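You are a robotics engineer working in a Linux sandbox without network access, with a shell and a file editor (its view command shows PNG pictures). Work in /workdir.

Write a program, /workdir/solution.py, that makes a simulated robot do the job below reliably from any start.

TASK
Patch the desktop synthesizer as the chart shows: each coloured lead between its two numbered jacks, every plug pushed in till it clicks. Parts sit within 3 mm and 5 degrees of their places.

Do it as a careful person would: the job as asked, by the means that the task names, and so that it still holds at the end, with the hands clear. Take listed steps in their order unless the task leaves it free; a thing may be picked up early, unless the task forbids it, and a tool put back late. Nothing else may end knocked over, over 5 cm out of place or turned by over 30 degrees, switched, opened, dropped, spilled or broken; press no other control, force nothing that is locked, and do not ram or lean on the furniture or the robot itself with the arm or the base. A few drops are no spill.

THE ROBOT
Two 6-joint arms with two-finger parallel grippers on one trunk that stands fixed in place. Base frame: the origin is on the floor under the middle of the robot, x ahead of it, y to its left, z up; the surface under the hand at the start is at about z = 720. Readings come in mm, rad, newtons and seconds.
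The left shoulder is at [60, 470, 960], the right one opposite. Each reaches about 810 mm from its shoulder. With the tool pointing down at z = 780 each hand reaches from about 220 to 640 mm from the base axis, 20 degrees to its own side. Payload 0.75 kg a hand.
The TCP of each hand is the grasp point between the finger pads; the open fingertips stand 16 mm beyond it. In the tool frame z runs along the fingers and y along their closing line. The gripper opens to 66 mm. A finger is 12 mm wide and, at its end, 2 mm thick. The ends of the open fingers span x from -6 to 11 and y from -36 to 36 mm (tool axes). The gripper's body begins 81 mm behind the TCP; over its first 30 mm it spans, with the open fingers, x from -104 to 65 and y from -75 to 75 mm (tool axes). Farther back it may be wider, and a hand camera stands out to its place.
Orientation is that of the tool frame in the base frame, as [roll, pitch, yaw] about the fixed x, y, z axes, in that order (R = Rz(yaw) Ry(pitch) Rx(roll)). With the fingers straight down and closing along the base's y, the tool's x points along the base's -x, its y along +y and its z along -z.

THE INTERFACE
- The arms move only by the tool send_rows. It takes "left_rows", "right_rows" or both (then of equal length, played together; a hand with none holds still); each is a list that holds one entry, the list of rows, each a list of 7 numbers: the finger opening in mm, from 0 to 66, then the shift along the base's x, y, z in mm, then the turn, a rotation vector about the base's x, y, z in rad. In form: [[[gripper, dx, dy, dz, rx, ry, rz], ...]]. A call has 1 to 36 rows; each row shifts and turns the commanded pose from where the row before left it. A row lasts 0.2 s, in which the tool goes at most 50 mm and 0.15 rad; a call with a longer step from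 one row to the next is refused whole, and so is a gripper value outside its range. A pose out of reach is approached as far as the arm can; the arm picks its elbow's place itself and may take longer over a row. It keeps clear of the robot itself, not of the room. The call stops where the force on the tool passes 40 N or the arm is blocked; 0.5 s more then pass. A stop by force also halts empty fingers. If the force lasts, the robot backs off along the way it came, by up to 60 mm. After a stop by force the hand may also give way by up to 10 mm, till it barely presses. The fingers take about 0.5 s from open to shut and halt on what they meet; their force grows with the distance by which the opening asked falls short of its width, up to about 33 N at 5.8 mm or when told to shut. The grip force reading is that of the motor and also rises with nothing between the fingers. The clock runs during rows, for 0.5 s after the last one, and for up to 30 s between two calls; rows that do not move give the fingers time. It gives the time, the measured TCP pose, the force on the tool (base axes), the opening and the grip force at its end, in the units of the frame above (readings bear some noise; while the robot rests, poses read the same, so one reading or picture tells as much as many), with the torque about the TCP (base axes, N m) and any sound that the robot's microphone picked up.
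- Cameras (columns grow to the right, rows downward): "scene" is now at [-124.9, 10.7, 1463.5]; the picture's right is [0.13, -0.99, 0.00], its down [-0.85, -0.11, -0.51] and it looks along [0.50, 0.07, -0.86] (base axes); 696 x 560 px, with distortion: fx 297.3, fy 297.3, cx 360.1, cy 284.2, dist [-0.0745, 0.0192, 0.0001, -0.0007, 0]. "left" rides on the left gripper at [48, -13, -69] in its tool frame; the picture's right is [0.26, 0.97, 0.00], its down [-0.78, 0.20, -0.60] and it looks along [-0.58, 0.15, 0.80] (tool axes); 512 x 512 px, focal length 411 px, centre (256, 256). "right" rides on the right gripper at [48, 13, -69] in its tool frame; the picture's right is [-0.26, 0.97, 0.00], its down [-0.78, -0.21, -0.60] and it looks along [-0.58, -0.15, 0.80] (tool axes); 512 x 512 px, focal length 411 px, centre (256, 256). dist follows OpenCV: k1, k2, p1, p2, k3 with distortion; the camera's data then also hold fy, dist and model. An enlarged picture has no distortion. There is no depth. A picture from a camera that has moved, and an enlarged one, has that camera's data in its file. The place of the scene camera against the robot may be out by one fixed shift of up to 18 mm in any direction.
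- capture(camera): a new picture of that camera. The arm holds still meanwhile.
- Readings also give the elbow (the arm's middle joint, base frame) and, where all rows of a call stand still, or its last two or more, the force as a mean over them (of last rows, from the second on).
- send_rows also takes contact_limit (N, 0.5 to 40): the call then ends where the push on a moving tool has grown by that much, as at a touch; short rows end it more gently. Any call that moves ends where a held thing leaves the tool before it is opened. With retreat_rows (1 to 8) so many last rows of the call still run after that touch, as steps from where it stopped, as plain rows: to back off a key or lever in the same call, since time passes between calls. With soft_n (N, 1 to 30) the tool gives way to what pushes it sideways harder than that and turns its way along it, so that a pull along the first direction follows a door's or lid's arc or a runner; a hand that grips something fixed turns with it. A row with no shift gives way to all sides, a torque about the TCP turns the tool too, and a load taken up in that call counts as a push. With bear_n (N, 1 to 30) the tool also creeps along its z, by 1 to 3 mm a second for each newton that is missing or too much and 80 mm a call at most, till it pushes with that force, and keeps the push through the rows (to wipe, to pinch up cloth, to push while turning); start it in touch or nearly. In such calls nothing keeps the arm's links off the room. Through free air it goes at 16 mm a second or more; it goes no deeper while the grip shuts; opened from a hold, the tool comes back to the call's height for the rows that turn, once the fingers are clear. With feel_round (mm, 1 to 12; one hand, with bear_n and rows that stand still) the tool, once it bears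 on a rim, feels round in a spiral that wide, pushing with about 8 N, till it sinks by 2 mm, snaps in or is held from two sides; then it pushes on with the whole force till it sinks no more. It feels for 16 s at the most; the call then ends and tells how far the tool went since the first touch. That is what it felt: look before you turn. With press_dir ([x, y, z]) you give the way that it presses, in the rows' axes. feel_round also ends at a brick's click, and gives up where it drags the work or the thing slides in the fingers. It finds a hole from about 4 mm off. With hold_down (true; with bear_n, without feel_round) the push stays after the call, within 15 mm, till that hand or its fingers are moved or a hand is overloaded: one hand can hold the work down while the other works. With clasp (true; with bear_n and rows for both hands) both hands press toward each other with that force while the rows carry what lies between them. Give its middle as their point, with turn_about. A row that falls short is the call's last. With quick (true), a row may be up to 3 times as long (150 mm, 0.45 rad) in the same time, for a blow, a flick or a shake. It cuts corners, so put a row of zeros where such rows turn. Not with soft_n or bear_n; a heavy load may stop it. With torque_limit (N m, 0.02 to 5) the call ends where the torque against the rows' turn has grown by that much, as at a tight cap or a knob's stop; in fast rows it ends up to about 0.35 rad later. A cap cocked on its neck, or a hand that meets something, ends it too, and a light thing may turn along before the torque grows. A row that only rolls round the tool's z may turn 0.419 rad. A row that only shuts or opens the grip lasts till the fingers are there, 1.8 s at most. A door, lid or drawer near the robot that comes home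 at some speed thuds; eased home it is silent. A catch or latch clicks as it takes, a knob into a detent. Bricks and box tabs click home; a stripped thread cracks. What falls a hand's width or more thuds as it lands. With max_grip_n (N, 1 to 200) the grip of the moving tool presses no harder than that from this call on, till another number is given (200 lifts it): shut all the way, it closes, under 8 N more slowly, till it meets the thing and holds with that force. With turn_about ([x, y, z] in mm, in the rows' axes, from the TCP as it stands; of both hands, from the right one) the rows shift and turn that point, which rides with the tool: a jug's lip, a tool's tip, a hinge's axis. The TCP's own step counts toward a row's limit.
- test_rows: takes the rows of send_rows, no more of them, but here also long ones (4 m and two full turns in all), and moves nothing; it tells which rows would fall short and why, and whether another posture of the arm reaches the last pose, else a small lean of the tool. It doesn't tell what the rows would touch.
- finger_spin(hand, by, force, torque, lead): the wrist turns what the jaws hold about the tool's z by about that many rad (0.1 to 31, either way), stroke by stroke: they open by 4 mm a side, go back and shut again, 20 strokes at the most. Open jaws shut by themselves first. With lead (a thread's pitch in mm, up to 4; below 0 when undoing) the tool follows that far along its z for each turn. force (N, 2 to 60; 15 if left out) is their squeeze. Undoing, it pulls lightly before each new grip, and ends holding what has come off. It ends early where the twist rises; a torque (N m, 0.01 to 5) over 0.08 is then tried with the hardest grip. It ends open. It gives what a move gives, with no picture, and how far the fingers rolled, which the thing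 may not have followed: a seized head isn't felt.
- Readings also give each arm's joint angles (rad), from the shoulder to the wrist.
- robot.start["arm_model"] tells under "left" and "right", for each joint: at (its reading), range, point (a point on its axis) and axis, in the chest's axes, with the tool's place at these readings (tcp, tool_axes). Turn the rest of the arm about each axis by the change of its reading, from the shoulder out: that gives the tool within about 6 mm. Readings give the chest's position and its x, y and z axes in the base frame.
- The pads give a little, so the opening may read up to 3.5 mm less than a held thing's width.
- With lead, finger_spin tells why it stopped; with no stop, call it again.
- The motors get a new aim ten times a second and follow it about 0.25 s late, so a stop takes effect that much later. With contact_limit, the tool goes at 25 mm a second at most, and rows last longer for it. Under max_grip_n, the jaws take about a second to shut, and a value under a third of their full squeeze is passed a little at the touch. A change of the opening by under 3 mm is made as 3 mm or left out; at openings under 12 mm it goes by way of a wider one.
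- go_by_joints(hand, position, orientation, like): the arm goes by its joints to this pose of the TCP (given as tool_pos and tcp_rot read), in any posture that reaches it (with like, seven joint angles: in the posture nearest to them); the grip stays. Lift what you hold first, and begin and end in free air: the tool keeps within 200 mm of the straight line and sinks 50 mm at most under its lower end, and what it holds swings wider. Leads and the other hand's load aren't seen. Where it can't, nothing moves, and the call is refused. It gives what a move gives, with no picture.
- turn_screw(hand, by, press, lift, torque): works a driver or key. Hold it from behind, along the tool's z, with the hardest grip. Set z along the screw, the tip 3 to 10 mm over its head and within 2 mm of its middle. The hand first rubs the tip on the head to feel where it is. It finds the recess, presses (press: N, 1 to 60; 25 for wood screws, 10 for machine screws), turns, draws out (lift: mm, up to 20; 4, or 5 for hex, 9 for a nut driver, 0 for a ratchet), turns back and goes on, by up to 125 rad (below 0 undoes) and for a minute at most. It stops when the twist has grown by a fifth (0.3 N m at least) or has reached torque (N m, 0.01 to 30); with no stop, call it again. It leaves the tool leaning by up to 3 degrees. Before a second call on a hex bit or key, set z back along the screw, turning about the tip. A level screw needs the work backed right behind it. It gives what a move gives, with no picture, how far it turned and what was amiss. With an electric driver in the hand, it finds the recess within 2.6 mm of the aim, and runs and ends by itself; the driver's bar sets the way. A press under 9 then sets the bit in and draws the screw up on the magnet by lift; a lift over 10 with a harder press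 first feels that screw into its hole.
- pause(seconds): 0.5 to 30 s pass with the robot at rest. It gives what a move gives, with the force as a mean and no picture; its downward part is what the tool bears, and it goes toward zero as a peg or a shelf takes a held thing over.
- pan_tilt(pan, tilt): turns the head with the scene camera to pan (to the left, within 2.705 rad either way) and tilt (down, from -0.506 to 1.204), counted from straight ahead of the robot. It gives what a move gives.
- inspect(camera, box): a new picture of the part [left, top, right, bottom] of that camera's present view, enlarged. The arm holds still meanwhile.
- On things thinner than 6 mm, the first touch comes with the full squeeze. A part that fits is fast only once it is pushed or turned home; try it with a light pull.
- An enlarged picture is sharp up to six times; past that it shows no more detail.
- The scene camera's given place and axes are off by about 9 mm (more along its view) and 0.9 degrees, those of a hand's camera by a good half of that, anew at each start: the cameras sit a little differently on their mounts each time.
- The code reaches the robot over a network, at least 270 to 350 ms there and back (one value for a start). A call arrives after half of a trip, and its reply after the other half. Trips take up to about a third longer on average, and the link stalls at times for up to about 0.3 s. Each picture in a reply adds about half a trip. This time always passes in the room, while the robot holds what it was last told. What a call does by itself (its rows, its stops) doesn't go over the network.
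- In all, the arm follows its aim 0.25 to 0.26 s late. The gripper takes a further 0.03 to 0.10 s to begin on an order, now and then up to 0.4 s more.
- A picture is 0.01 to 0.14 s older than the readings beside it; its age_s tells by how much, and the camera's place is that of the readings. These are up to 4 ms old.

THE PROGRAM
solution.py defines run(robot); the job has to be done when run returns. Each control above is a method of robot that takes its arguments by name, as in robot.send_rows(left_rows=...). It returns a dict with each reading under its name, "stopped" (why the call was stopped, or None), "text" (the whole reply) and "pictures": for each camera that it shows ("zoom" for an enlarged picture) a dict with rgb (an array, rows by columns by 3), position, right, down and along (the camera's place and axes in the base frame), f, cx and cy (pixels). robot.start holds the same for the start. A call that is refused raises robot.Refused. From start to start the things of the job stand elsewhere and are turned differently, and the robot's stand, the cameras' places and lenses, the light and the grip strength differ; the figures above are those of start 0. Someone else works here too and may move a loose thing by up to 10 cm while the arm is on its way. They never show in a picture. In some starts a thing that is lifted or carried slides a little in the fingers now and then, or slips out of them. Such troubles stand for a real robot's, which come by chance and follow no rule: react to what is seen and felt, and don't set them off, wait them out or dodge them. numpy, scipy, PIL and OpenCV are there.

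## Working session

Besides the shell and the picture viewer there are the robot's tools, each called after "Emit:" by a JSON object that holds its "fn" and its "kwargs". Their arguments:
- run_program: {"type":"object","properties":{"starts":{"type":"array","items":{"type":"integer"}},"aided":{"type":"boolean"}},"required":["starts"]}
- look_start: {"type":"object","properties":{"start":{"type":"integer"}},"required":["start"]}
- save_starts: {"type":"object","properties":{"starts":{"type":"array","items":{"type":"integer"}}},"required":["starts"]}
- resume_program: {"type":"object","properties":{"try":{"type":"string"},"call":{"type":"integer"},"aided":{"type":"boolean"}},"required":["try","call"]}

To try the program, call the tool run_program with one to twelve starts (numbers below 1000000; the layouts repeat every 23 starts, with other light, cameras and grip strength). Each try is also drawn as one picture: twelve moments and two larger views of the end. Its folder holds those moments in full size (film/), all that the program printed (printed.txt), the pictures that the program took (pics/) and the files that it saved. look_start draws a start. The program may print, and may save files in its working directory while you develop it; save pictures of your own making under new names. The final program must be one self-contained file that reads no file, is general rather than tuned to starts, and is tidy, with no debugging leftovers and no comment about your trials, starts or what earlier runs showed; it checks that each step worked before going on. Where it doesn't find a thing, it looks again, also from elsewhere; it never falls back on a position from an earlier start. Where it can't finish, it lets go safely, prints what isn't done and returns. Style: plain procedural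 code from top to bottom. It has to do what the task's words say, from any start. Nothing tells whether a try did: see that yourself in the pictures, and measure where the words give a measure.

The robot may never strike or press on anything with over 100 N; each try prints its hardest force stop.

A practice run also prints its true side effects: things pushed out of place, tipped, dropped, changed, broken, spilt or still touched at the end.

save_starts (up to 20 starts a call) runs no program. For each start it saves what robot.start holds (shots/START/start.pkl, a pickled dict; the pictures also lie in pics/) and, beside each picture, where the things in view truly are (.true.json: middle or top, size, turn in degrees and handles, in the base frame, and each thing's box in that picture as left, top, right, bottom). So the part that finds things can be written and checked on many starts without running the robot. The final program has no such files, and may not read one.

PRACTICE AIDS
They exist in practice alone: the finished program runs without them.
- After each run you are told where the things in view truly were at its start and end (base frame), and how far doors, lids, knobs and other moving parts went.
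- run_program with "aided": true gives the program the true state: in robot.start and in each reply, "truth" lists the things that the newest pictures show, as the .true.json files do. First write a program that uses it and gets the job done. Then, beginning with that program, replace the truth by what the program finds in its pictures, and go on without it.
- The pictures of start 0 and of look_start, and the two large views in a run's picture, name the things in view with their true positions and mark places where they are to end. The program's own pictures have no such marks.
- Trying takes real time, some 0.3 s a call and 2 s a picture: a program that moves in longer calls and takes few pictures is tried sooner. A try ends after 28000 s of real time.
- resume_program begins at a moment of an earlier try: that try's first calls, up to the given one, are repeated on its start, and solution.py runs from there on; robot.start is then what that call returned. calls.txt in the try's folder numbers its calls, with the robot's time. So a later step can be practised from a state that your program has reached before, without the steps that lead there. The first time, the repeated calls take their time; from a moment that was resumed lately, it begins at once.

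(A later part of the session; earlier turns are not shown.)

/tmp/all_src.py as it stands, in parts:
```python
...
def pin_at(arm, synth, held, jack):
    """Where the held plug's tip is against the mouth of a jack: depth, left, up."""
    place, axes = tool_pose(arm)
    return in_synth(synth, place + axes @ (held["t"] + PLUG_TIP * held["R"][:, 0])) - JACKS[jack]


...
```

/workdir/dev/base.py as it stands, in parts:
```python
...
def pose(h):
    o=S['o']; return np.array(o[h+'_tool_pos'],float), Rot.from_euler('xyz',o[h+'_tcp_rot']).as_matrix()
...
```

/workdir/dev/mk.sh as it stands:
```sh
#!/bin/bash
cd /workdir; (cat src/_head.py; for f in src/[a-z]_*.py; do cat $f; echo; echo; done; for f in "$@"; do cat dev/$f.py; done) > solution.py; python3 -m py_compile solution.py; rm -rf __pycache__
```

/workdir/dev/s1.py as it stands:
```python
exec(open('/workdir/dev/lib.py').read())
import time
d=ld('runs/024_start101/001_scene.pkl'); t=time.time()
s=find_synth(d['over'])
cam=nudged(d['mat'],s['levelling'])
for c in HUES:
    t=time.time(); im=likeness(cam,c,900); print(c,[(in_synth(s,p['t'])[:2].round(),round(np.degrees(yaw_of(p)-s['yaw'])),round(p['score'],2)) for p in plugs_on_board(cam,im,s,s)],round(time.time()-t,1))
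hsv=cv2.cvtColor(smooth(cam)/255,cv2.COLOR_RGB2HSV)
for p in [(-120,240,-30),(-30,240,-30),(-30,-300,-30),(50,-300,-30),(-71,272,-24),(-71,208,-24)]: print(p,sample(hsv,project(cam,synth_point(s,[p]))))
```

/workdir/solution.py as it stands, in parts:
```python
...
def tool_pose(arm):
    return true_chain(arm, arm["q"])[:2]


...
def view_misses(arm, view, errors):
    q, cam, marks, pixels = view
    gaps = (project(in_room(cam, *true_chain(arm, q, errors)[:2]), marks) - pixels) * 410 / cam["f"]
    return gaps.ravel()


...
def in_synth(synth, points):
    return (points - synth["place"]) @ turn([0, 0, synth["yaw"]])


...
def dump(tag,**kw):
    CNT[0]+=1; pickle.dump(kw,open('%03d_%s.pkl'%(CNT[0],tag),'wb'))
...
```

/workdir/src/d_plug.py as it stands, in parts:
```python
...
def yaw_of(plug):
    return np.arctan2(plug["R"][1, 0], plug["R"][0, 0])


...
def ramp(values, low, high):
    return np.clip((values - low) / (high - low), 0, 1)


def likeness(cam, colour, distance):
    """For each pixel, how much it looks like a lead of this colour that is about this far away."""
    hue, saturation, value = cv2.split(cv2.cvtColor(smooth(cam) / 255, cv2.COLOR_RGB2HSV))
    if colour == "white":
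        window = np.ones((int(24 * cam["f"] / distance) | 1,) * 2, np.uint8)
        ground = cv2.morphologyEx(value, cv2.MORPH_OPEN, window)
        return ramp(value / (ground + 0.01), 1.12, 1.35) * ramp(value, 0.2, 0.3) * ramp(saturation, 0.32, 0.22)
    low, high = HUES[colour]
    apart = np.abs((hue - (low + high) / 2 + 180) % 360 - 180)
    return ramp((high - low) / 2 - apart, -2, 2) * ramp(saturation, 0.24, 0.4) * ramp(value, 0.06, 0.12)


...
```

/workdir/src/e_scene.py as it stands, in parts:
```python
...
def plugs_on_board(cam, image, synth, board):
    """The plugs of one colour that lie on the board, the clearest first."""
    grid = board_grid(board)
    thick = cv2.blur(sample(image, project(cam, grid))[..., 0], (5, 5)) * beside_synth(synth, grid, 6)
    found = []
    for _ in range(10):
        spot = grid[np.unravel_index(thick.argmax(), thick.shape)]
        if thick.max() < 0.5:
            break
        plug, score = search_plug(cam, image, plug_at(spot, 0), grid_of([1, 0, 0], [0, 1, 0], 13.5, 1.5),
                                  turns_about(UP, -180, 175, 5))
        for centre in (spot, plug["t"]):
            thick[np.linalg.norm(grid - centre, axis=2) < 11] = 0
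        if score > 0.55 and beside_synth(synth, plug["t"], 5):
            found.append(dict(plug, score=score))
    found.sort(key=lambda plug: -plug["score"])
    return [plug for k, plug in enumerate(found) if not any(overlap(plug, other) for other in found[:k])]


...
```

View /workdir/pics/v.png

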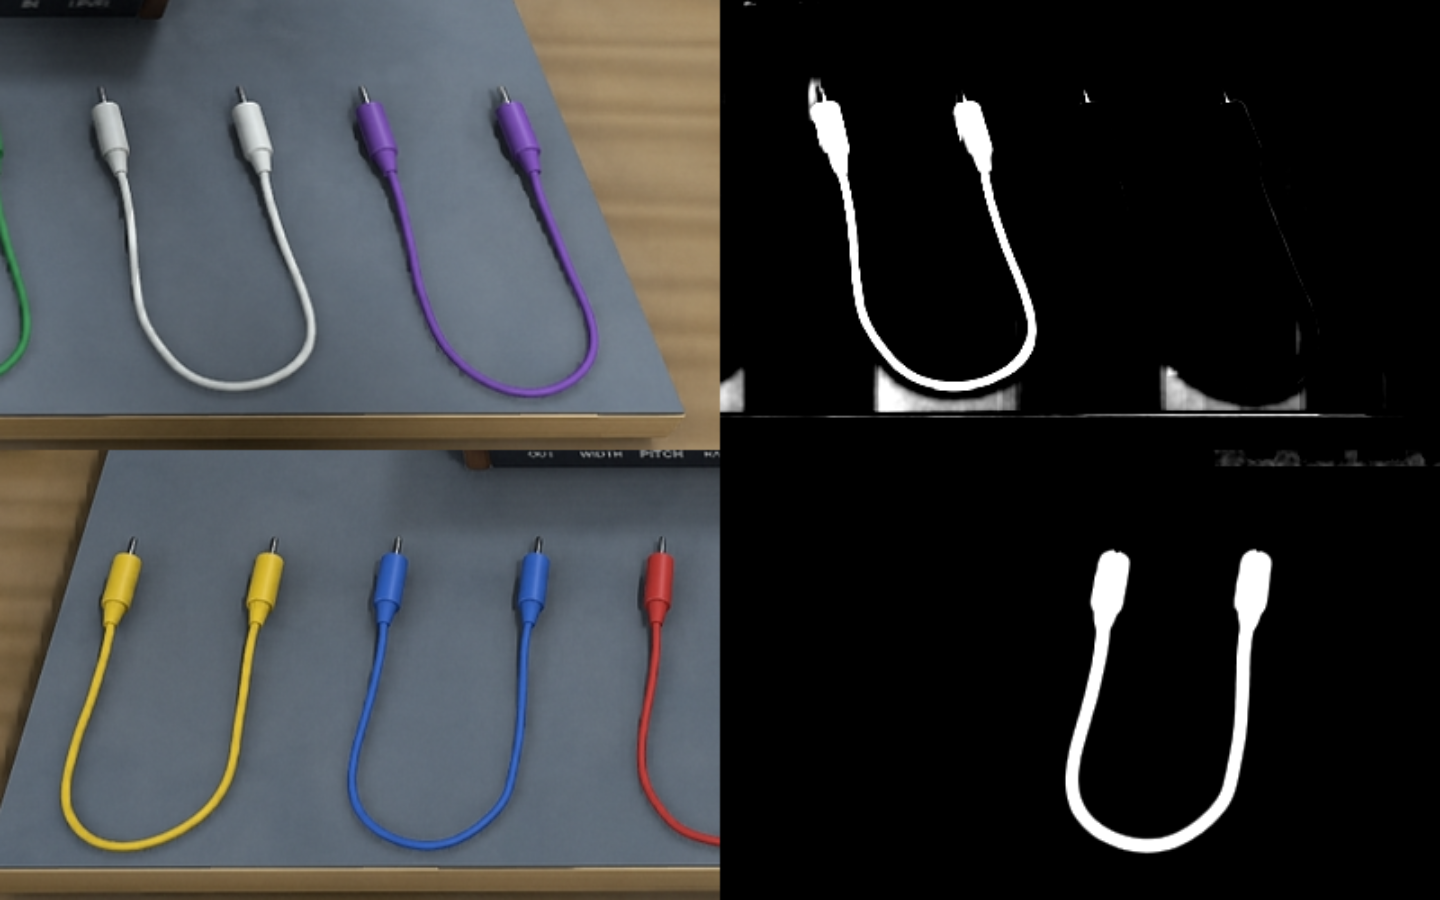

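```bash
cd /workdir && python3 - <<'E'
def sub(f,a,b):
    s=open(f).read(); assert s.count(a)==1,(f,a,s.count(a)); open(f,'w').write(s.replace(a,b))
sub('src/d_plug.py','''        window = np.ones((int(24 * cam["f"] / distance) | 1,) * 2, np.uint8)
        ground = cv2.morphologyEx(value, cv2.MORPH_OPEN, window)
        return ramp(value / (ground + 0.01), 1.12, 1.35) * ramp(value, 0.2, 0.3) * ramp(saturation, 0.32, 0.22)
''','''        shrink = distance / cam["f"] / 2
        small = cv2.resize((value * 255).astype(np.uint8), None, fx=shrink, fy=shrink, interpolation=cv2.INTER_AREA)
        ground = cv2.resize(cv2.medianBlur(small, 25), value.shape[::-1]) / np.float32(255)
        return ramp(value / np.maximum(ground, 0.2), 1.2, 1.45) * ramp(saturation, 0.32, 0.22)
''')
sub('src/d_plug.py','ramp(saturation, 0.24, 0.4)','ramp(saturation, 0.3, 0.46)')
sub('src/e_scene.py','if score > 0.55 and beside','if score > 0.6 and beside')
E
python3 dev/s1.py | head -7
cat > dev/trace.py <<'E'


import pickle,time as _time
np.set_printoptions(precision=1,suppress=True,linewidth=200)
_T0=_time.time(); _L={'n':0,'log':[],'cam':None,'calls':0,'dump':True}
_out=open('trace.txt','w',buffering=1)
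def _p(*a): print(*a,file=_out)
def _bare(a): return {k:v for k,v in a.items() if k not in('robot','images')}
def _dump(tag,**kw):
    _L['n']+=1
    if _L['dump']: pickle.dump(kw,open('%03d_%s.pkl'%(_L['n'],tag),'wb'))
    return '#%d'%_L['n']
def _wrap(name,after,before=None):
    f=globals()[name]
    def g(*a,**k):
        if before: before(*a,**k)
        r=f(*a,**k); after(r,*a,**k); return r
    globals()[name]=g
def _clear(*a,**k): _L['log']=[]
def _lg(): return ' '.join(_L['log'])
def _pl(s,p): return None if p is None else '%s y%d p%d'%(in_synth(s,p['t']),round(np.degrees(yaw_of(p)-s['yaw'])),round(np.degrees(np.arcsin(p['R'][2,0]))))
_wrap('search_plug',lambda r,*a: _L['log'].append('s%.2f'%r[1]))
_wrap('fit_plug',lambda r,*a: _L['log'].append('f%.2f'%r[1]))
_wrap('hand_camera',lambda r,*a: _L.update(cam=r))
_wrap('fit_mount',lambda r,s: _p('  mount',r[0]['t'],'%.2f'%r[1]))
def _ss(r,arm,synth,cam,gate=14):
    d=np.linalg.norm(tool_pose(arm)[0]-_L['pose']); _L['log'].append('n%d d%.1f'%(r,d))
    if gate>14: _p('  view',r,'d%.1f'%d,_dump('cal',cam=cam,arm=_bare(arm),synth=synth))
    elif arm['opening']==0: _p('  look n%d d%.1f'%(r,d),_dump('look',cam=cam,arm=_bare(arm),synth=synth))
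_wrap('sight_synth',_ss,lambda arm,*a: _L.update(pose=tool_pose(arm)[0]))
_wrap('calibrate',lambda r,arm,s: _p('calibrate',arm['hand'],r,[round(float(np.abs(view_misses(arm,v,arm['errors'])).mean()),2) for v in arm['views']],arm['errors'][10:13]))
_wrap('see_plug',lambda r,arm,s,c,p,reach: _p('  see',reach,_pl(s,r),_lg(),_dump('see%d_%s'%(reach,c),cam=_L['cam'],arm=_bare(arm),synth=s,colour=c,plug=p,reach=reach,result=r)),_clear)
_wrap('see_held',lambda r,arm,c,h: _p('  held w%.1f'%arm['width'],h['t'],'->',r and (r['t'],round(np.degrees(np.arcsin(r['R'][2,0])))),_lg(),_dump('held_'+c,cam=_L['cam'],arm=_bare(arm),colour=c,held=h,result=r)),_clear)
def _sp(r,arm,s,h,j,way,aim):
    _L['slide']=None; _p('  slide',way,r,' | '.join(_L['steps']),'end',pin_at(arm,s,h,j))
def _sb(arm,s,h,j,way,aim): _L.update(slide=(s,h,j),steps=['elbow %.2f %s'%(arm['q'][2],pin_at(arm,s,h,j))])
_wrap('slide_pin',_sp,_sb)
def _send(r,arm,*a,**k):
    if _L.get('slide'): _L['steps'].append('%.1f %.1f %.1f F%d'%(*pin_at(arm,*_L['slide']),np.linalg.norm(arm['force']))+(' '+str(r['heard']) if r.get('heard') else ''))
    elif r.get('heard'): _p('  HEARD',r['heard'])
    if r['stopped']: _p('  STOPPED',r['stopped'][:100])
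_wrap('send',_send)
_wrap('move',lambda r,arm,*a,**k: r or _p('  MOVE FAILED',a[0][-1][0]))
_wrap('glide',lambda r,arm,pose,offs: r or _p('  GLIDE FAILED',pose[0]+offs[-1]-tool_pose(arm)[0]))
_wrap('survey',lambda r,job: _p('survey',r,job['synth']['place'],'%.2f'%np.degrees(job['synth']['yaw']),'t%d'%(_time.time()-_T0),'call',_L['calls'],_dump('survey',job=_bare(job))))
def _ls(r,job,c):
    if r[0] or r[2]: _p(' lead',c,'empty',[j+1 for j in r[0]],[_pl(job['synth'],p)+' %.2f'%p['score'] for p in r[1]],{j+1:_pl(job['synth'],p) for j,p in r[2].items()})
_wrap('lead_state',_ls)
_wrap('fit_one',lambda r,job,arms,c,p,j,ij: print(c,j+1,'home' if j in job['home'] else 'NOT HOME'),lambda job,arms,c,p,j,ij: _p('== %s %d in_jack %s'%(c,j+1,ij),_pl(job['synth'],p)))
_wrap('take_plug',lambda *a: 0,lambda arm,*a: _p('  arm',arm['hand'],a[3:]))
_wrap('put_down',lambda r,arm,s,h,spot: _p('  PUT DOWN',_pl(s,spot)))
_wrap('find_job',lambda r,robot: _p('job',r and (r['synth'],r['chart'])))
_run=run
def run(robot):
    for name in ('send_rows','capture','inspect','pan_tilt'):
        def wrap(f):
            def g(**k):
                r=f(**k); _L['calls']+=1; return r
            return g
        setattr(robot,name,wrap(getattr(robot,name)))
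    _run(robot)
E
dev/mk.sh trace; wc -l solution.py
```

```text
red [(array([-70., 152.]), 0, np.float64(1.0)), (array([-70.,  88.]), 0, np.float64(1.0))] 0.3
orange [(array([-70.,  32.]), 0, np.float64(1.0)), (array([-70., -32.]), 0, np.float64(1.0))] 0.3
yellow [(array([-70., 392.]), 2, np.float64(1.0)), (array([-70., 328.]), 0, np.float64(1.0))] 0.3
green [(array([ -70., -152.]), 0, np.float64(1.0)), (array([-71., -88.]), 0, np.float64(0.99))] 0.3
blue [(array([-69., 272.]), 0, np.float64(1.0)), (array([-70., 208.]), 0, np.float64(1.0))] 0.3
purple [(array([ -71., -328.]), 0, np.float64(1.0)), (array([ -71., -392.]), -3, np.float64(1.0))] 0.4
white [(array([ -69., -209.]), 0, np.float64(0.83)), (array([ -66., -274.]), -3, np.float64(0.79))] 0.2
1156 solution.py
```

Emit:
{"fn": "run_program", "kwargs": {"starts": [101,102]}}

```text
start 101: the program ran to its end; ended at 2172 s after 1460 calls; force stops 5, the hardest at 40 N; side effects: none; picture: runs/025_start101/film.png
truly, at the start (base frame, mm): yellow synth plug middle [454.0, 322.0, 754.0], turned -90.0 degrees; yellow synth plug middle [454.0, 258.0, 754.0], turned -90.0 degrees; red synth plug middle [454.0, 82.0, 754.0], turned -90.0 degrees; red synth plug middle [454.0, 18.0, 754.0], turned -90.0 degrees; blue synth plug middle [454.0, 202.0, 754.0], turned -90.0 degrees; blue synth plug middle [454.0, 138.0, 754.0], turned -90.0 degrees; green synth plug middle [454.0, -158.0, 754.0], turned -90.0 degrees; green synth plug middle [454.0, -222.0, 754.0], turned -90.0 degrees; orange synth plug middle [454.0, -38.0, 754.0], turned -90.0 degrees; orange synth plug middle [454.0, -102.0, 754.0], turned -90.0 degrees; purple synth plug middle [454.0, -398.0, 754.0], turned -90.0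 degrees; purple synth plug middle [454.0, -462.0, 754.0], turned -90.0 degrees; white synth plug middle [454.0, -278.0, 754.0], turned -90.0 degrees; white synth plug middle [454.0, -342.0, 754.0], turned -90.0 degrees; red synth lead middle [369.0, 50.0, 751.0]; blue synth lead middle [369.0, 170.0, 751.0]
truly, at the end (base frame, mm): yellow synth plug middle [528.0, 143.0, 778.0], turned -92.0 degrees; yellow synth plug middle [525.0, 115.0, 778.0], turned -93.0 degrees; red synth plug middle [526.0, 87.0, 778.0], turned -92.0 degrees; red synth plug middle [523.0, 3.0, 778.0], turned -92.0 degrees; blue synth plug middle [524.0, 31.0, 778.0], turned -92.0 degrees; blue synth plug middle [466.0, 91.0, 754.0], turned -8.0 degrees; green synth plug middle [523.0, -25.0, 778.0], turned -91.0 degrees; green synth plug middle [518.0, -165.0, 778.0], turned -92.0 degrees; orange synth plug middle [520.0, -109.0, 778.0], turned -92.0 degrees; orange synth plug middle [518.0, -193.0, 778.0], turned -92.0 degrees; purple synth plug middle [520.0, -137.0, 778.0], turned -93.0 degrees; purple synth plug middle [515.0, -249.0, 778.0], turned -92.0 degrees; white synth plug middle [517.0, -221.0, 778.0], turned -92.0 degrees; white synth plug middle [515.0, -277.0, 778.0], turned -92.0 degrees; white synth lead middle [433.0, -246.0, 766.0]; teal band t-shirt middle [399.0, 631.0, 751.0], its own corners (two of the hem, then the upper outer ends) [[401.0, 563.0, 722.0], [396.0, 622.0, 721.0], [497.0, 664.0, 721.0], [325.0, 577.0, 721.0]], the middle of its top edge [409.0, 732.0, 722.0], 21% lying open
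orange 13 NOT HOME
orange 13 home
orange 10 home
green 7 NOT HOME
green 7 NOT HOME
green 12 home
green 7 NOT HOME
green 7 NOT HOME
green 7 home
red 3 NOT HOME
red 3 NOT HOME
red 6 NOT HOME
red 6 home
red 3 NOT HOME
red 3 NOT HOME
red 3 NOT HOME
red 3 NOT HOME
red 3 home
blue 5 NOT HOME
blue 5 NOT HOME
blue 5 NOT HOME
blue 9 NOT HOME
blue 9 NOT HOME
blue 9 NOT HOME
blue 5 NOT HOME
blue 9 NOT HOME
blue 5 home
blue 9 NOT HOME
blue 9 NOT HOME
blue 9 NOT HOME
white 14 NOT HOME
white 14 home
white 16 home
yellow 1 home
yellow 2 NOT HOME
yellow 2 home
purple 15 home
purple 11 home
Not done: the blue plug is not home in jack 9.

start 102: the program ran to its end; ended at 1838 s after 1297 calls; force stops 0; side effects: none; picture: runs/025_start102/film.png
truly, at the start (base frame, mm): yellow synth plug middle [354.0, 272.0, 754.0], turned -90.0 degrees; yellow synth plug middle [354.0, 208.0, 754.0], turned -90.0 degrees; red synth plug middle [354.0, 32.0, 754.0], turned -90.0 degrees; red synth plug middle [354.0, -32.0, 754.0], turned -90.0 degrees; blue synth plug middle [354.0, 152.0, 754.0], turned -90.0 degrees; blue synth plug middle [354.0, 88.0, 754.0], turned -90.0 degrees; green synth plug middle [354.0, -208.0, 754.0], turned -90.0 degrees; green synth plug middle [354.0, -272.0, 754.0], turned -90.0 degrees; orange synth plug middle [354.0, -88.0, 754.0], turned -90.0 degrees; orange synth plug middle [354.0, -152.0, 754.0], turned -90.0 degrees; purple synth plug middle [354.0, -448.0, 754.0], turned -90.0 degrees; purple synth plug middle [354.0, -512.0, 754.0], turned -90.0 degrees; white synth plug middle [354.0, -328.0, 754.0], turned -90.0 degrees; white synth plug middle [354.0, -392.0, 754.0], turned -90.0 degrees; blue synth lead middle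 [269.0, 120.0, 751.0]; red synth lead middle [269.0, 0.0, 751.0]
truly, at the end (base frame, mm): yellow synth plug middle [412.0, 90.0, 778.0], turned -89.0 degrees; yellow synth plug middle [412.0, 62.0, 778.0], turned -91.0 degrees; red synth plug middle [413.0, 34.0, 778.0], turned -90.0 degrees; red synth plug middle [414.0, -50.0, 778.0], turned -90.0 degrees; blue synth plug middle [409.0, -23.0, 778.0], turned -87.0 degrees; blue synth plug middle [413.0, -134.0, 778.0], turned -90.0 degrees; green synth plug middle [413.0, -78.0, 778.0], turned -89.0 degrees; green synth plug middle [413.0, -218.0, 778.0], turned -90.0 degrees; orange synth plug middle [413.0, -162.0, 778.0], turned -90.0 degrees; orange synth plug middle [413.0, -246.0, 778.0], turned -90.0 degrees; purple synth plug middle [414.0, -190.0, 778.0], turned 91.0 degrees; purple synth plug middle [415.0, -302.0, 778.0], turned -90.0 degrees; white synth plug middle [415.0, -274.0, 778.0], turned -90.0 degrees; white synth plug middle [414.0, -330.0, 778.0], turned -90.0 degrees; white synth lead middle [331.0, -301.0, 766.0]; purple synth lead middle [352.0, -244.0, 774.0]
orange 13 home
orange 10 home
red 3 NOT HOME
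red 6 home
red 3 NOT HOME
red 3 NOT HOME
red 3 home
green 7 home
green 12 home
blue 5 NOT HOME
blue 5 NOT HOME
blue 9 home
blue 5 NOT HOME
blue 5 NOT HOME
blue 5 NOT HOME
blue 5 NOT HOME
blue 5 NOT HOME
white 14 home
white 16 home
yellow 1 home
yellow 2 home
purple 15 home
purple 11 home
Not done: the blue plug is not home in jack 5.
```

```bash
cd /workdir; sed -n 1,100p runs/025_start101/trace.txt | cut -c1-330
```

```text
job ({'place': array([519.6, -64.3, 782.3]), 'yaw': np.float64(0.007591641953239027), 'levelling': array([ 0.,  0.,  0., -0., -0.,  0.])}, {0: 'yellow', 1: 'yellow', 2: 'red', 4: 'blue', 5: 'red', 6: 'green', 8: 'blue', 9: 'orange', 10: 'purple', 11: 'green', 12: 'orange', 13: 'white', 14: 'purple', 15: 'white'})
  mount [ 43.1 -13.3 -69.9] 0.83
  view 6 d9.7 #1
  view 8 d2.4 #2
  view 8 d1.1 #3
  view 7 d1.6 #4
  view 8 d1.1 #5
calibrate left True [0.23, 0.33, 0.44, 0.37, 0.18] [-10.2   7.9   2.9]
  mount [ 37.7  13.6 -59.2] 0.80
  view 6 d8.0 #6
  view 8 d3.5 #7
  view 7 d2.0 #8
  view 5 d3.6 #9
  view 7 d1.2 #10
calibrate right True [0.68, 0.34, 0.74, 0.65, 0.13] [0.9 6.8 2.2]
survey True [519.6 -64.3 782.3] 0.43 t52 call 39 #11
 lead orange empty [10, 13] ['[-70.   32.1 -24. ] y0 p0 1.00', '[-70.  -31.9 -24. ] y0 p0 1.00'] {}
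 lead yellow empty [1, 2] ['[-70.  391.4 -24. ] y0 p0 1.00', '[-70.  328.1 -24. ] y0 p0 1.00'] {}
 lead white empty [14, 16] ['[ -65.2 -274.   -24. ] y-2 p0 0.81', '[ -66.5 -209.   -24. ] y2 p0 0.81'] {}
 lead red empty [3, 6] ['[-70.4 152.1 -24. ] y0 p0 1.00', '[-70.   88.1 -24. ] y0 p0 1.00'] {}
 lead blue empty [5, 9] ['[-69.7 272.1 -24. ] y0 p0 1.00', '[-69.6 208.1 -24. ] y0 p0 1.00'] {}
 lead purple empty [11, 15] ['[ -71.  -328.1  -24. ] y0 p0 1.00', '[ -70.6 -392.1  -24. ] y-1 p0 0.99'] {}
 lead green empty [7, 12] ['[-71.  -88.1 -24. ] y0 p0 0.99', '[ -70.7 -151.9  -24. ] y0 p0 0.99'] {}
 lead orange empty [10, 13] ['[-70.   32.1 -24. ] y0 p0 1.00', '[-70.  -31.9 -24. ] y0 p0 1.00'] {}
== orange 13 in_jack False [-70.  -31.9 -24. ] y0 p0
  arm right (1, 0)
  see 13 [-71.1 -31.5 -22.2] y-1 p-3 n8 d0.4 s1.00 f0.55 #12
  see 5 [-70.9 -31.7 -22.6] y-1 p-2 n2 d0.7 s1.00 f0.82 #13
  held w10.4 [ 0.6 -0.  12. ] -> (array([ 0.8,  0. , 12.1]), 21) s0.96 f0.84 f0.58 #14
  held w10.4 [ 0.8  0.  12.1] -> (array([ 0.9, -0. , 12.2]), 22) s0.96 f0.78 f0.57 #15
  look n6 d0.6 #16
  slide 1 stuck elbow 1.67 [-1.1  0.6 -0.8] | 1.6 -0.0 -0.8 F14 | 1.7 0.1 -1.0 F18 | 2.1 0.8 -2.2 F20 | 5.2 0.9 -1.6 F8 | 5.6 0.9 -1.9 F20 | 7.4 0.8 -1.7 F22 | 8.7 0.8 -1.7 F14 | 8.7 0.7 -1.7 F22 | 9.0 0.8 -1.8 F22 | 8.9 0.8 -1.8 F22 | 9.0 0.9 -1.8 F23 | 11.6 0.7 -0.8 F17 | 11.7 0.8 -0.8 F30 | 11.8 0.7 -0.9 F35 | 11.7 0.7 -0.7 F
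  slide -1 stuck elbow 1.61 [11.7  0.7 -0.7] | 11.7 0.6 -0.6 F9 | 11.6 0.6 -0.5 F12 | 11.0 0.5 -0.8 F12 | 10.9 0.4 -0.6 F7 | 10.7 0.3 -0.6 F13 | 11.0 0.3 -1.0 F11 end [11.   0.3 -1. ]
  see 8 [ -17.2 -126.    -0.2] y0 p-1 n0 d0.0 s1.00 f0.76 #17
survey True [519.6 -64.3 782.3] 0.43 t194 call 87 #18
 lead orange empty [10] ['[-64.3  25.5 -24. ] y53 p0 1.00'] {13: '[ -17.5 -126.1   -0. ] y0 p-1'}
== orange 13 in_jack True [ -17.5 -126.1   -0. ] y0 p-1
  arm right (1, 0)
  see 13 [ -18.8 -126.     1.7] y0 p-4 n7 d0.3 s1.00 f0.64 #19
  see 5 [ -17.9 -125.8    0.9] y0 p-3 n1 d0.0 s1.00 f0.57 #20
  held w10.4 [ 0.7 -0.  11.4] -> (array([ 0.3, -0. , 13.2]), 19) s0.91 f0.79 f0.75 #21
  slide 1 home elbow 1.60 [10.1  0.4 -0.3] | 10.2 0.4 -0.3 F15 | 10.3 0.4 -0.6 F12 | 10.3 0.4 -0.7 F16 | 10.4 0.4 -0.8 F23 | 10.7 0.6 -1.1 F19 | 10.8 0.5 -1.1 F19 | 12.3 0.6 -1.0 F17 | 14.0 0.3 -0.1 F27 | 14.1 0.4 -0.0 F27 | 14.2 0.2 0.1 F31 | 15.5 0.5 0.5 F26 snap | 15.7 0.4 0.3 F9 end [15.7  0.4  0.3]
  see 8 [ -13.1 -126.1    1.6] y1 p-1 n1 d0.0 s0.88 f0.70 #22
survey True [519.6 -64.3 782.3] 0.43 t269 call 116 #23
 lead orange empty [10] ['[-64.2  25.5 -24. ] y52 p0 1.00'] {}
== orange 10 in_jack False [-64.2  25.5 -24. ] y52 p0
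  arm right (1, 0)
  see 13 [-64.9  25.8 -23.9] y53 p-1 n14 d1.9 s1.00 f0.77 #24
  see 5 [-64.8  25.7 -23.2] y53 p-2 n3 d1.5 s1.00 f0.73 #25
  held w10.6 [ 1.3 -0.  12. ] -> (array([ 0.9, -0.1, 12.9]), 20) s0.92 f0.76 f0.78 #26
  held w10.6 [ 0.9 -0.1 12.9] -> (array([ 1. , -0.1, 12.7]), 20) s0.97 f0.75 f0.43 #27
  look n5 d0.7 #28
  slide 1 home elbow 1.34 [-1.3  1.4 -0.3] | -0.2 0.7 -0.4 F6 | 2.1 0.8 -0.7 F16 | 2.2 0.9 -1.0 F22 | 2.4 0.8 -1.0 F20 | 7.3 -0.1 -0.2 F16 | 9.4 -0.2 -0.3 F20 | 9.6 0.0 -0.3 F14 | 9.7 -0.0 -0.3 F16 | 10.1 -0.0 -0.3 F20 | 10.9 -0.4 -0.4 F16 | 13.0 -0.2 -0.4 F25 | 14.0 -0.2 -0.5 F25 | 14.5 0.1 -0.6 F18 snap | 14.9 0.1 -0.4 F8 end 
  see 8 [-13.4 -42.3   2.1] y1 p-3 n0 d0.0 s0.89 f0.60 #29
survey True [519.6 -64.3 782.3] 0.43 t394 call 157 #30
 lead green empty [7, 12] ['[-70.6 -88.1 -24. ] y0 p0 0.99', '[ -70.6 -152.1  -24. ] y0 p0 0.99'] {}
== green 7 in_jack False [-70.6 -88.1 -24. ] y0 p0
  arm right (1, 0)
  see 13 [-70.8 -87.8 -23.1] y0 p-2 n6 d0.6 s1.00 f0.70 #31
  see 5 [-70.7 -88.  -23.1] y-1 p-2 n1 d0.0 s1.00 f0.69 #32
  held w10.4 [ 0.9 -0.  12.8] -> (array([ 0.7, -0. , 12.4]), 21) s0.89 f0.72 f0.77 #33
  held w10.4 [ 0.7 -0.  12.4] -> (array([ 0.9, -0. , 12.2]), 21) s0.89 f0.75 f0.84 #34
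  look n6 d0.7 #35
  slide 1 stuck elbow 1.09 [-0.8 -0.4 -0.6] | 1.8 0.5 -0.0 F18 | 2.8 1.3 -0.3 F25 | 4.1 1.0 -0.4 F13 | 4.8 1.1 -0.4 F29 | 8.3 0.8 -0.4 F15 | 8.3 0.8 -0.4 F26 | 8.8 0.9 -0.6 F21 | 9.4 0.9 -0.7 F35 | 9.3 1.1 -1.0 F9 end [ 9.3  1.1 -1. ]
  slide -1 stuck elbow 1.03 [ 9.3  1.1 -1. ] | 9.3 1.0 -1.0 F16 | 9.1 0.9 -0.8 F9 | 7.6 0.7 -0.7 F5 | 6.8 0.5 -0.9 F17 | 6.5 0.8 -1.0 F22 | 6.2 0.8 -1.0 F18 | 5.5 0.5 -1.5 F21 end [ 5.5  0.5 -1.5]
  see 8 [-18.1  37.9   0. ] y0 p0 n2 d0.4 s0.66 f0.16 #36
survey True [519.6 -64.3 782.3] 0.43 t537 call 200 #37
 lead green empty [12] ['[ -60.5 -149.   -24. ] y-55 p0 0.89'] {7: '[-12.7  41.    0. ] y5 p0'}
== green 7 in_jack True [-12.7  41.    0. ] y5 p0
  arm right (1, 0)
  see 13 [-22.3  40.4   2. ] y4 p-3 n5 d1.1 s1.00 f0.62 #38
  see 5 [-22.2  40.3   1.9] y4 p-1 n1 d0.0 s1.00 f0.59 #39
  held w10.6 [ 1.8 -0.  13.6] -> (array([ 1.8, -0.1, 15.4]), 20) s0.89 f0.60 f0.60 #40
  slide 1 stuck elbow 0.89 [5.3 0.4 0.1] | 5.7 0.3 -0.1 F23 | 6.2 0.1 -0.1 F25 | 8.2 0.3 -0.4 F27 | 8.5 0.3 -0.3 F31 | 9.7 0.3 -1.0 F8 | 9.7 0.1 -1.3 F33 | 9.9 0.2 -1.6 F12 | 10.0 -0.1 -1.4 F37 | 10.0 0.2 -2.3 F19 end [10.   0.2 -2.3]
  see 8 [-17.9  40.5  -0.9] y2 p0 n0 d0.0 s1.00 f0.68 #41
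survey True [519.6 -64.3 782.3] 0.43 t603 call 226 #42
 lead green empty [12] ['[ -59.4 -148.9  -24. ] y-55 p0 0.88'] {7: '[-17.6  41.2   0. ] y2 p1'}
== green 12 in_jack False [ -59.4 -148.9  -24. ] y-55 p0
  arm right (1, 0)
  see 13 [ -59.5 -150.4  -25.2] y-57 p1 n2 d2.9 s0.80 f0.57 #43
  see 5 [ -59.  -150.7  -24.4] y-57 p1 n0 d0.0 s0.83 f0.64 #44
  held w10.6 [ 0.7 -0.  14.4] -> (array([ 2.4, -0. , 13.1]), 21) s0.98 f0.69 f0.24 #45
  held w10.6 [ 2.4 -0.  13.1] -> (array([ 2.3, -0.1, 13.1]), 21) s0.89 f0.78 f0.82 #46
  look n4 d0.4 #47
  slide 1 home elbow 1.56 [-2.   0.9 -0.4] | 1.9 0.3 -0.2 F13 | 4.1 0.6 -0.6 F15 | 5.2 0.4 -0.6 F16 | 7.8 0.4 -0.7 F15 | 8.9 0.3 -0.4 F9 | 9.4 0.5 -0.5 F18 | 10.1 0.4 -0.5 F16 | 10.2 0.4 -0.6 F18 | 10.6 0.6 -0.3 F9 | 11.4 0.4 -0.5 F23 | 12.5 0.1 -0.5 F22 | 13.0 0.1 -0.5 F20 | 14.7 0.3 -0.7 F18 snap | 14.7 0.3 -0.6 F7 end [14.7  
  see 8 [-12.8 -97.5   1.2] y1 p0 n0 d0.0 s0.98 f0.66 #48
survey True [519.6 -64.3 782.3] 0.43 t759 call 267 #49
 lead green empty [] [] {7: '[-17.6  41.2   0. ] y2 p2'}
== green 7 in_jack True [-17.6  41.2   0. ] y2 p2
  arm left (1, 0)
  see 13 [-18.9  41.1   0. ] y2 p0 n7 d0.9 s1.00 f0.63 #50
  see 5 [-18.3  41.   -0.7] y2 p1 n2 d0.4 s1.00 f0.75 #51
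  held w10.3 [ 2.9  0.  16.8] -> (array([ 2.3,  0.1, 16.5]), 26) s0.85 f0.75 f0.80 #52
  STOPPED stopped in row 2 (left hand): the force on the tool passed its limit at 40 N (the readings are from 
  slide 1 stuck elbow 0.70 [ 8.6 -0.1 -0.2] | 9.1 -0.5 -1.4 F16 | 9.0 -0.8 -2.0 F13 | 9.1 -1.2 -2.2 F8 | 9.1 -1.6 -2.3 F29 | 9.0 -0.9 -2.4 F20 end [ 9.  -0.9 -2.4]
  see 8 [-18.2  41.3  -1.1] y1 p1 n1 d0.0 s1.00 f0.81 #53
survey True [519.6 -64.3 782.3] 0.43 t810 call 289 #54
 lead green empty [] [] {7: '[-18.7  41.7  -0. ] y0 p1'}
== green 7 in_jack True [-18.7  41.7  -0. ] y0 p1
  arm left (1, 0)
```

View /workdir/runs/025_start101/film.png

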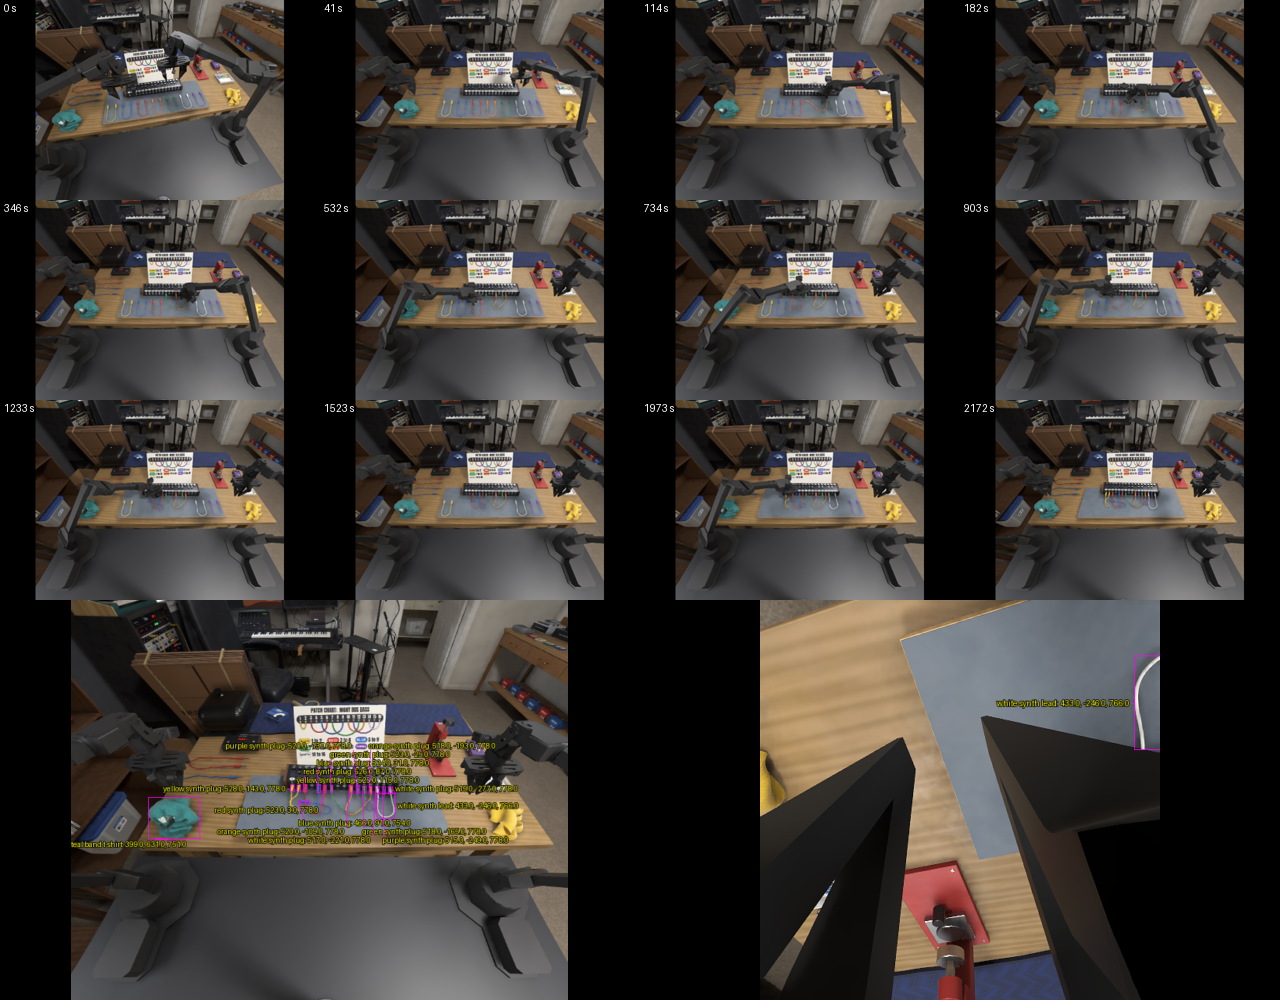

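```bash
cd /workdir && cat > dev/sum.py <<'E'
import sys,re
for f in sys.argv[1:]:
    print('#####',f); line=''
    for l in open(f+'/trace.txt'):
        l=l.rstrip()
        if l.startswith('=='): print(line); line=re.sub(r'in_jack (False|True)',lambda m:'J' if m.group(1)=='True' else 'B',l[3:]).split('[')[0]
        elif l.startswith('  arm'): line+=l.split()[1][0].upper()+' '
        elif l.startswith('  slide'):
            w=l.split(); steps=l.split('|'); Fs=[int(x) for x in re.findall(r'F(\d+)',l)] or [0]
            line+='<%s %s e%s n%d F%d %s> '%(w[1],w[2],w[4],len(steps)-1,max(Fs),re.sub(r'\s+',' ',l.split('end')[-1].strip()))
        elif 'None' in l and (l.startswith('  see') or l.startswith('  held')): line+='['+re.sub(r'\s+',' ',l.strip())[:8]+' NONE '+l.split()[-1]+'] '
        elif any(k in l for k in ('STOPPED','FAILED','PUT DOWN','HEARD')): line+=l.strip()[:12]+' '
        elif l.startswith('calibrate'): line+='CAL '+l.split()[2]+' '
        elif l.startswith('survey'): last=l
    print(line); print(last)
E
python3 dev/sum.py runs/025_start101 runs/025_start102
```

```text
##### runs/025_start101
CAL True CAL True 
orange 13 B R <1 stuck e1.67 n15 F35 [11.7 0.7 -0.7]> <-1 stuck e1.61 n6 F13 [11. 0.3 -1. ]> 
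orange 13 J R <1 home e1.60 n12 F31 [15.7 0.4 0.3]> 
orange 10 B R <1 home e1.34 n14 F25 [14.9 0.1 -0.4]> 
green 7 B R <1 stuck e1.09 n9 F35 [ 9.3 1.1 -1. ]> <-1 stuck e1.03 n7 F22 [ 5.5 0.5 -1.5]> 
green 7 J R <1 stuck e0.89 n9 F37 [10. 0.2 -2.3]> 
green 12 B R <1 home e1.56 n14 F23 [14.7 0.3 -0.6]> 
green 7 J L STOPPED stop <1 stuck e0.70 n5 F29 [ 9. -0.9 -2.4]> 
green 7 J L STOPPED stop <1 stuck e0.69 n5 F30 [ 9.3 -0.4 -1.2]> 
green 7 J CAL True R <1 home e1.06 n9 F32 [14.6 0.6 -0.5]> 
red 3 B L <1 missed e1.16 n4 F27 [ 0.5 -1. -2.8]> <-1 out e1.13 n3 F21 [ -6.6 2.5 -10.9]> <1 missed e1.17 n3 F19 [ 0.5 -4.6 -1.4]> <-1 out e1.15 n3 F21 [ -6.1 1. -10.3]> <1 stuck e1.30 n11 F36 [ 9.8 -0.6 0.2]> 
red 3 J L STOPPED stop <1 stuck e1.12 n8 F31 [14.8 1.1 1.6]> 
red 6 B R <1 stuck e1.08 n8 F34 [ 6.6 1.8 -2.4]> <-1 stuck e1.00 n6 F21 [ 6.7 2.1 -2.7]> 
red 6 J L <1 home e0.78 n8 F35 [13.3 0.4 0.2]> 
red 3 J CAL False L <1 stuck e0.93 n8 F35 [ 8.9 0. -0.8]> 
red 3 J L <1 stuck e0.89 n5 F37 [10. -0.2 -0.9]> 
red 3 J L <1 stuck e1.27 n8 F39 [10.4 -0.2 -0.9]> 
red 3 J L STOPPED stop <1 stuck e1.26 n7 F18 [13.4 0.1 0.1]> 
red 3 J L <1 home e1.38 n8 F39 [13.1 -0.6 0.4]> 
blue 5 B L <1 missed e1.00 n4 F30 [ 0.6 -1.2 -1.4]> <-1 out e0.96 n3 F24 [ -7.1 1.4 -12.1]> <1 missed e1.15 n3 F21 [-0.8 -6. -1.1]> <-1 out e1.12 n2 F21 [ -5.6 1.6 -13. ]> <1 missed e1.01 n3 F23 [-0.6 -5.5 0.3]> <-1 out e0.98 n2 F24 [ -5.9 2.3 -11.7]> <1 missed e1.01 n3 F21 [-0.3 -3.1 -3.1]> <-1 out e0.98 n3 F26 [ -7.7 2.7 -13.8]> <1 missed e1.29 n4 F24 [ 0.7 -0.4 -1.1]> <-1 out e1.27 n3 F19 [ -5.2 2.9 -10.3]> PUT DOWN [-7 
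blue 5 B L <1 missed e1.01 n4 F27 [ 0.7 -1.1 -1.5]> <-1 out e0.96 n3 F17 [ -6.1 2.8 -14.4]> <1 missed e1.15 n4 F23 [-0.6 -6. -4.8]> <-1 out e1.08 n2 F24 [ -4.7 2.1 -13.7]> <1 missed e0.98 n3 F23 [ 0.5 -4.5 -0.1]> <-1 out e0.94 n2 F23 [ -5.7 1.7 -12.4]> <1 missed e0.99 n3 F22 [ 0.4 -2.8 -2. ]> <-1 out e0.96 n2 F20 [ -4.1 2.4 -10.6]> <1 missed e1.29 n4 F24 [ 1.1 -1.4 -1.2]> <-1 out e1.25 n3 F21 [ -6.5 2.7 -11.6]> PUT DOWN [-7 
blue 5 B CAL True L <1 missed e1.00 n4 F26 [ 0.7 -0.9 -2.2]> <-1 out e0.96 n3 F25 [ -6.7 1.8 -10.4]> <1 missed e1.08 n4 F24 [-0.2 -5.4 -1.4]> <-1 out e1.03 n2 F24 [ -5.1 1.4 -15.2]> <1 missed e1.05 n3 F21 [-0.3 -2.9 0.1]> <-1 out e1.03 n2 F17 [-4.2 1.1 -8.9]> <1 missed e1.06 n3 F26 [-0.1 -2.6 -2.3]> <-1 out e1.03 n2 F21 [ -5.2 3.6 -14.3]> STOPPED stop <1 stuck e1.07 n9 F32 [ 8. -0. -0.3]> 
blue 9 B L GLIDE FAILED STOPPED stop MOVE FAILED  
blue 9 B L GLIDE FAILED STOPPED stop 
blue 9 B L GLIDE FAILED 
blue 5 J R <1 stuck e0.76 n4 F34 [ 9.4 1.4 -3.3]> 
blue 9 B L GLIDE FAILED 
blue 5 J R <1 home e0.67 n7 F34 [13.3 0.3 -2.1]> 
blue 9 B L [held w12 NONE #200] 
blue 9 B L GLIDE FAILED 
blue 9 B L GLIDE FAILED 
white 14 B R [held w10 NONE #210] 
white 14 B R <1 home e1.70 n17 F27 [17.4 0.2 -1.7]> 
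white 16 B R <1 home e1.86 n17 F30 [16.2 -0.3 -0. ]> 
yellow 1 B L <1 missed e1.40 n4 F19 [-0.3 -2.4 -2.3]> <-1 out e1.38 n3 F19 [-7.8 1. -8.5]> <1 missed e1.39 n4 F18 [ 0.4 -4.3 -2.1]> <-1 out e1.38 n3 F17 [-5.2 -0.1 -7.9]> <1 home e1.52 n12 F26 [12.9 0.6 0.2]> 
yellow 2 B L <1 stuck e1.26 n12 F35 [10.1 0.4 -0.7]> <-1 stuck e1.22 n6 F19 [ 9.6 0.5 -0.9]> 
yellow 2 J L <1 stuck e1.23 n12 F35 [23.9 3.6 1.7]> 
purple 15 B R <1 missed e1.67 n4 F17 [ 0.8 0.9 -1.6]> <-1 out e1.64 n3 F15 [-5.8 -1.9 -7.7]> <1 home e1.63 n15 F31 [13.2 -0.1 -1.5]> 
purple 11 B R <1 home e1.39 n11 F24 [14.6 0.2 -0.7]> 
survey True [530.2 -61.5 782.3] -1.40 t4701 call 1460 #265
##### runs/025_start102
CAL True CAL True 
orange 13 B R <1 home e2.12 n16 F30 [14.3 -0.1 -0. ]> 
orange 10 B R <1 home e1.87 n15 F29 [13.7 0.2 -0.2]> 
red 3 B L <1 missed e1.30 n4 F22 [ 1.3 -0.7 -0.9]> <-1 out e1.29 n4 F14 [-5.5 -0.1 -5.8]> <1 missed e1.30 n4 F18 [ 0.2 -2.5 -2. ]> <-1 out e1.28 n3 F13 [-4.9 -1.1 -5.9]> <1 missed e1.45 n4 F22 [ 1.8 -0.6 -0.2]> <-1 out e1.43 n4 F13 [-5.5 0.7 -6. ]> <1 missed e1.45 n4 F17 [ 0.5 -1.7 -2.7]> <-1 out e1.44 n3 F14 [-4.9 1.5 -8.2]> <1 missed e1.11 n4 F21 [ 1.1 -0.6 -0.2]> <-1 out e1.10 n3 F14 [-4.2 2.5 -7.3]> PUT DOWN [-7 
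red 6 B R <1 missed e1.40 n4 F20 [ 0.4 0.7 -1.5]> <-1 out e1.39 n4 F18 [-6.5 -1.5 -7.7]> <1 missed e1.41 n4 F18 [ 0.1 3.6 -1.7]> <-1 out e1.39 n4 F16 [-7.7 -0.3 -7.9]> <1 home e1.55 n14 F26 [14.4 0.4 0.3]> 
red 3 B R <1 stuck e1.12 n10 F35 [ 7.8 0.7 -1.5]> <-1 stuck e1.08 n6 F18 [ 7.4 1. -1.9]> 
red 3 B L [held w6. NONE #60] 
red 3 J L <1 home e1.30 n11 F33 [13.5 0. 0. ]> 
green 7 B R <1 missed e1.55 n4 F19 [ 1.4 0.5 -0.9]> <-1 out e1.53 n4 F12 [-4.1 -0. -5.2]> <1 missed e1.52 n4 F18 [-0.5 4.8 -1.9]> <-1 out e1.51 n3 F18 [-4.9 -1.1 -8.5]> <1 home e1.67 n15 F31 [13.2 0.7 0.3]> 
green 12 B R <1 home e2.04 n15 F29 [14.2 0.5 -0.1]> 
blue 5 B L <1 missed e1.15 n5 F26 [ 1.2 -1.1 -0.7]> <-1 out e1.12 n4 F18 [-5.2 0.5 -6.8]> <1 missed e1.13 n3 F19 [ 0.2 -3.2 -0.8]> <-1 out e1.12 n3 F12 [-4. -0.8 -5.5]> <1 missed e0.92 n4 F28 [ 1.5 -0.4 -0.4]> <-1 out e0.87 n3 F20 [-4.6 1.8 -9. ]> <1 missed e0.94 n4 F23 [-0.1 -2.6 -2.3]> <-1 out e0.91 n3 F17 [-6. 0.5 -8.9]> <1 missed e1.30 n4 F17 [ 2.1 -0.3 0.1]> <-1 out e1.29 n2 F9 [-9.4 -6.6 -1.9]> PUT DOWN [-9 
blue 5 B L <1 missed e1.15 n4 F21 [ 1.6 -0.7 -0.6]> <-1 out e1.12 n4 F17 [-5. 0.7 -6.8]> <1 missed e1.14 n4 F22 [-0.3 -3.9 -2.3]> <-1 out e1.12 n3 F14 [-5.1 -0.5 -8.1]> <1 stuck e0.94 n9 F38 [ 8.9 -0.3 0.4]> 
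blue 9 B R <1 missed e1.78 n4 F16 [ 1.7 0.9 -0.6]> <-1 out e1.76 n3 F6 [-8. 10.7 -2.3]> <1 missed e1.75 n4 F14 [-0.1 2.9 -2.1]> <-1 out e1.73 n4 F14 [-5.6 1. -3.8]> <1 home e1.87 n13 F22 [13.5 0.4 -0. ]> 
blue 5 J R <1 stuck e1.24 n8 F35 [ 9.5 0.5 -1.8]> 
blue 5 J R <1 stuck e1.25 n6 F34 [ 9. -0.3 -1.7]> 
blue 5 J CAL True R <1 stuck e1.16 n6 F34 [ 9.4 -0.2 -2.3]> 
blue 5 J CAL True L <1 stuck e0.67 n7 F39 [ 9.3 0. -2.8]> 
blue 5 J R <1 stuck e1.13 n9 F35 [10. 0.6 -1.6]> 
white 14 B R <1 missed e2.11 n4 F17 [ 1.4 0.9 -2.2]> <-1 out e2.10 n4 F13 [-4.5 0.2 -2.2]> <1 missed e2.07 n4 F13 [ 0.5 1.9 -1.3]> <-1 out e2.07 n4 F13 [-5.1 -0.3 -3.7]> <1 home e2.13 n14 F22 [14.3 0.3 0.4]> 
white 16 B R <1 missed e2.32 n4 F21 [ 0.7 0.8 -2.5]> <-1 out e2.31 n4 F12 [-4.5 -0.4 -2.2]> <1 missed e2.29 n3 F12 [ 0. 2.3 -1.8]> <-1 out e2.29 n4 F12 [-6.4 1.2 -1.4]> <1 home e2.24 n15 F24 [13. 0.2 0.5]> 
yellow 1 B L <1 home e1.56 n14 F26 [13.7 -0.4 -0.7]> 
yellow 2 B L <1 missed e1.44 n4 F18 [ 1.7 -0.8 -0.6]> <-1 out e1.42 n4 F14 [-5.6 0.5 -6.2]> <1 missed e1.44 n4 F24 [ 0.5 -2.1 -1.7]> <-1 out e1.41 n3 F13 [-4.6 -1.6 -5.4]> <1 home e1.58 n14 F26 [13.6 -0.2 0.2]> 
purple 15 B R <1 home e2.28 n16 F26 [15.9 -0.2 -0.4]> 
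purple 11 B R <1 home e1.96 n14 F23 [13.6 0.4 -0.6]> 
survey True [ 426.7 -128.4  774. ] 0.41 t4142 call 1297 #209
```

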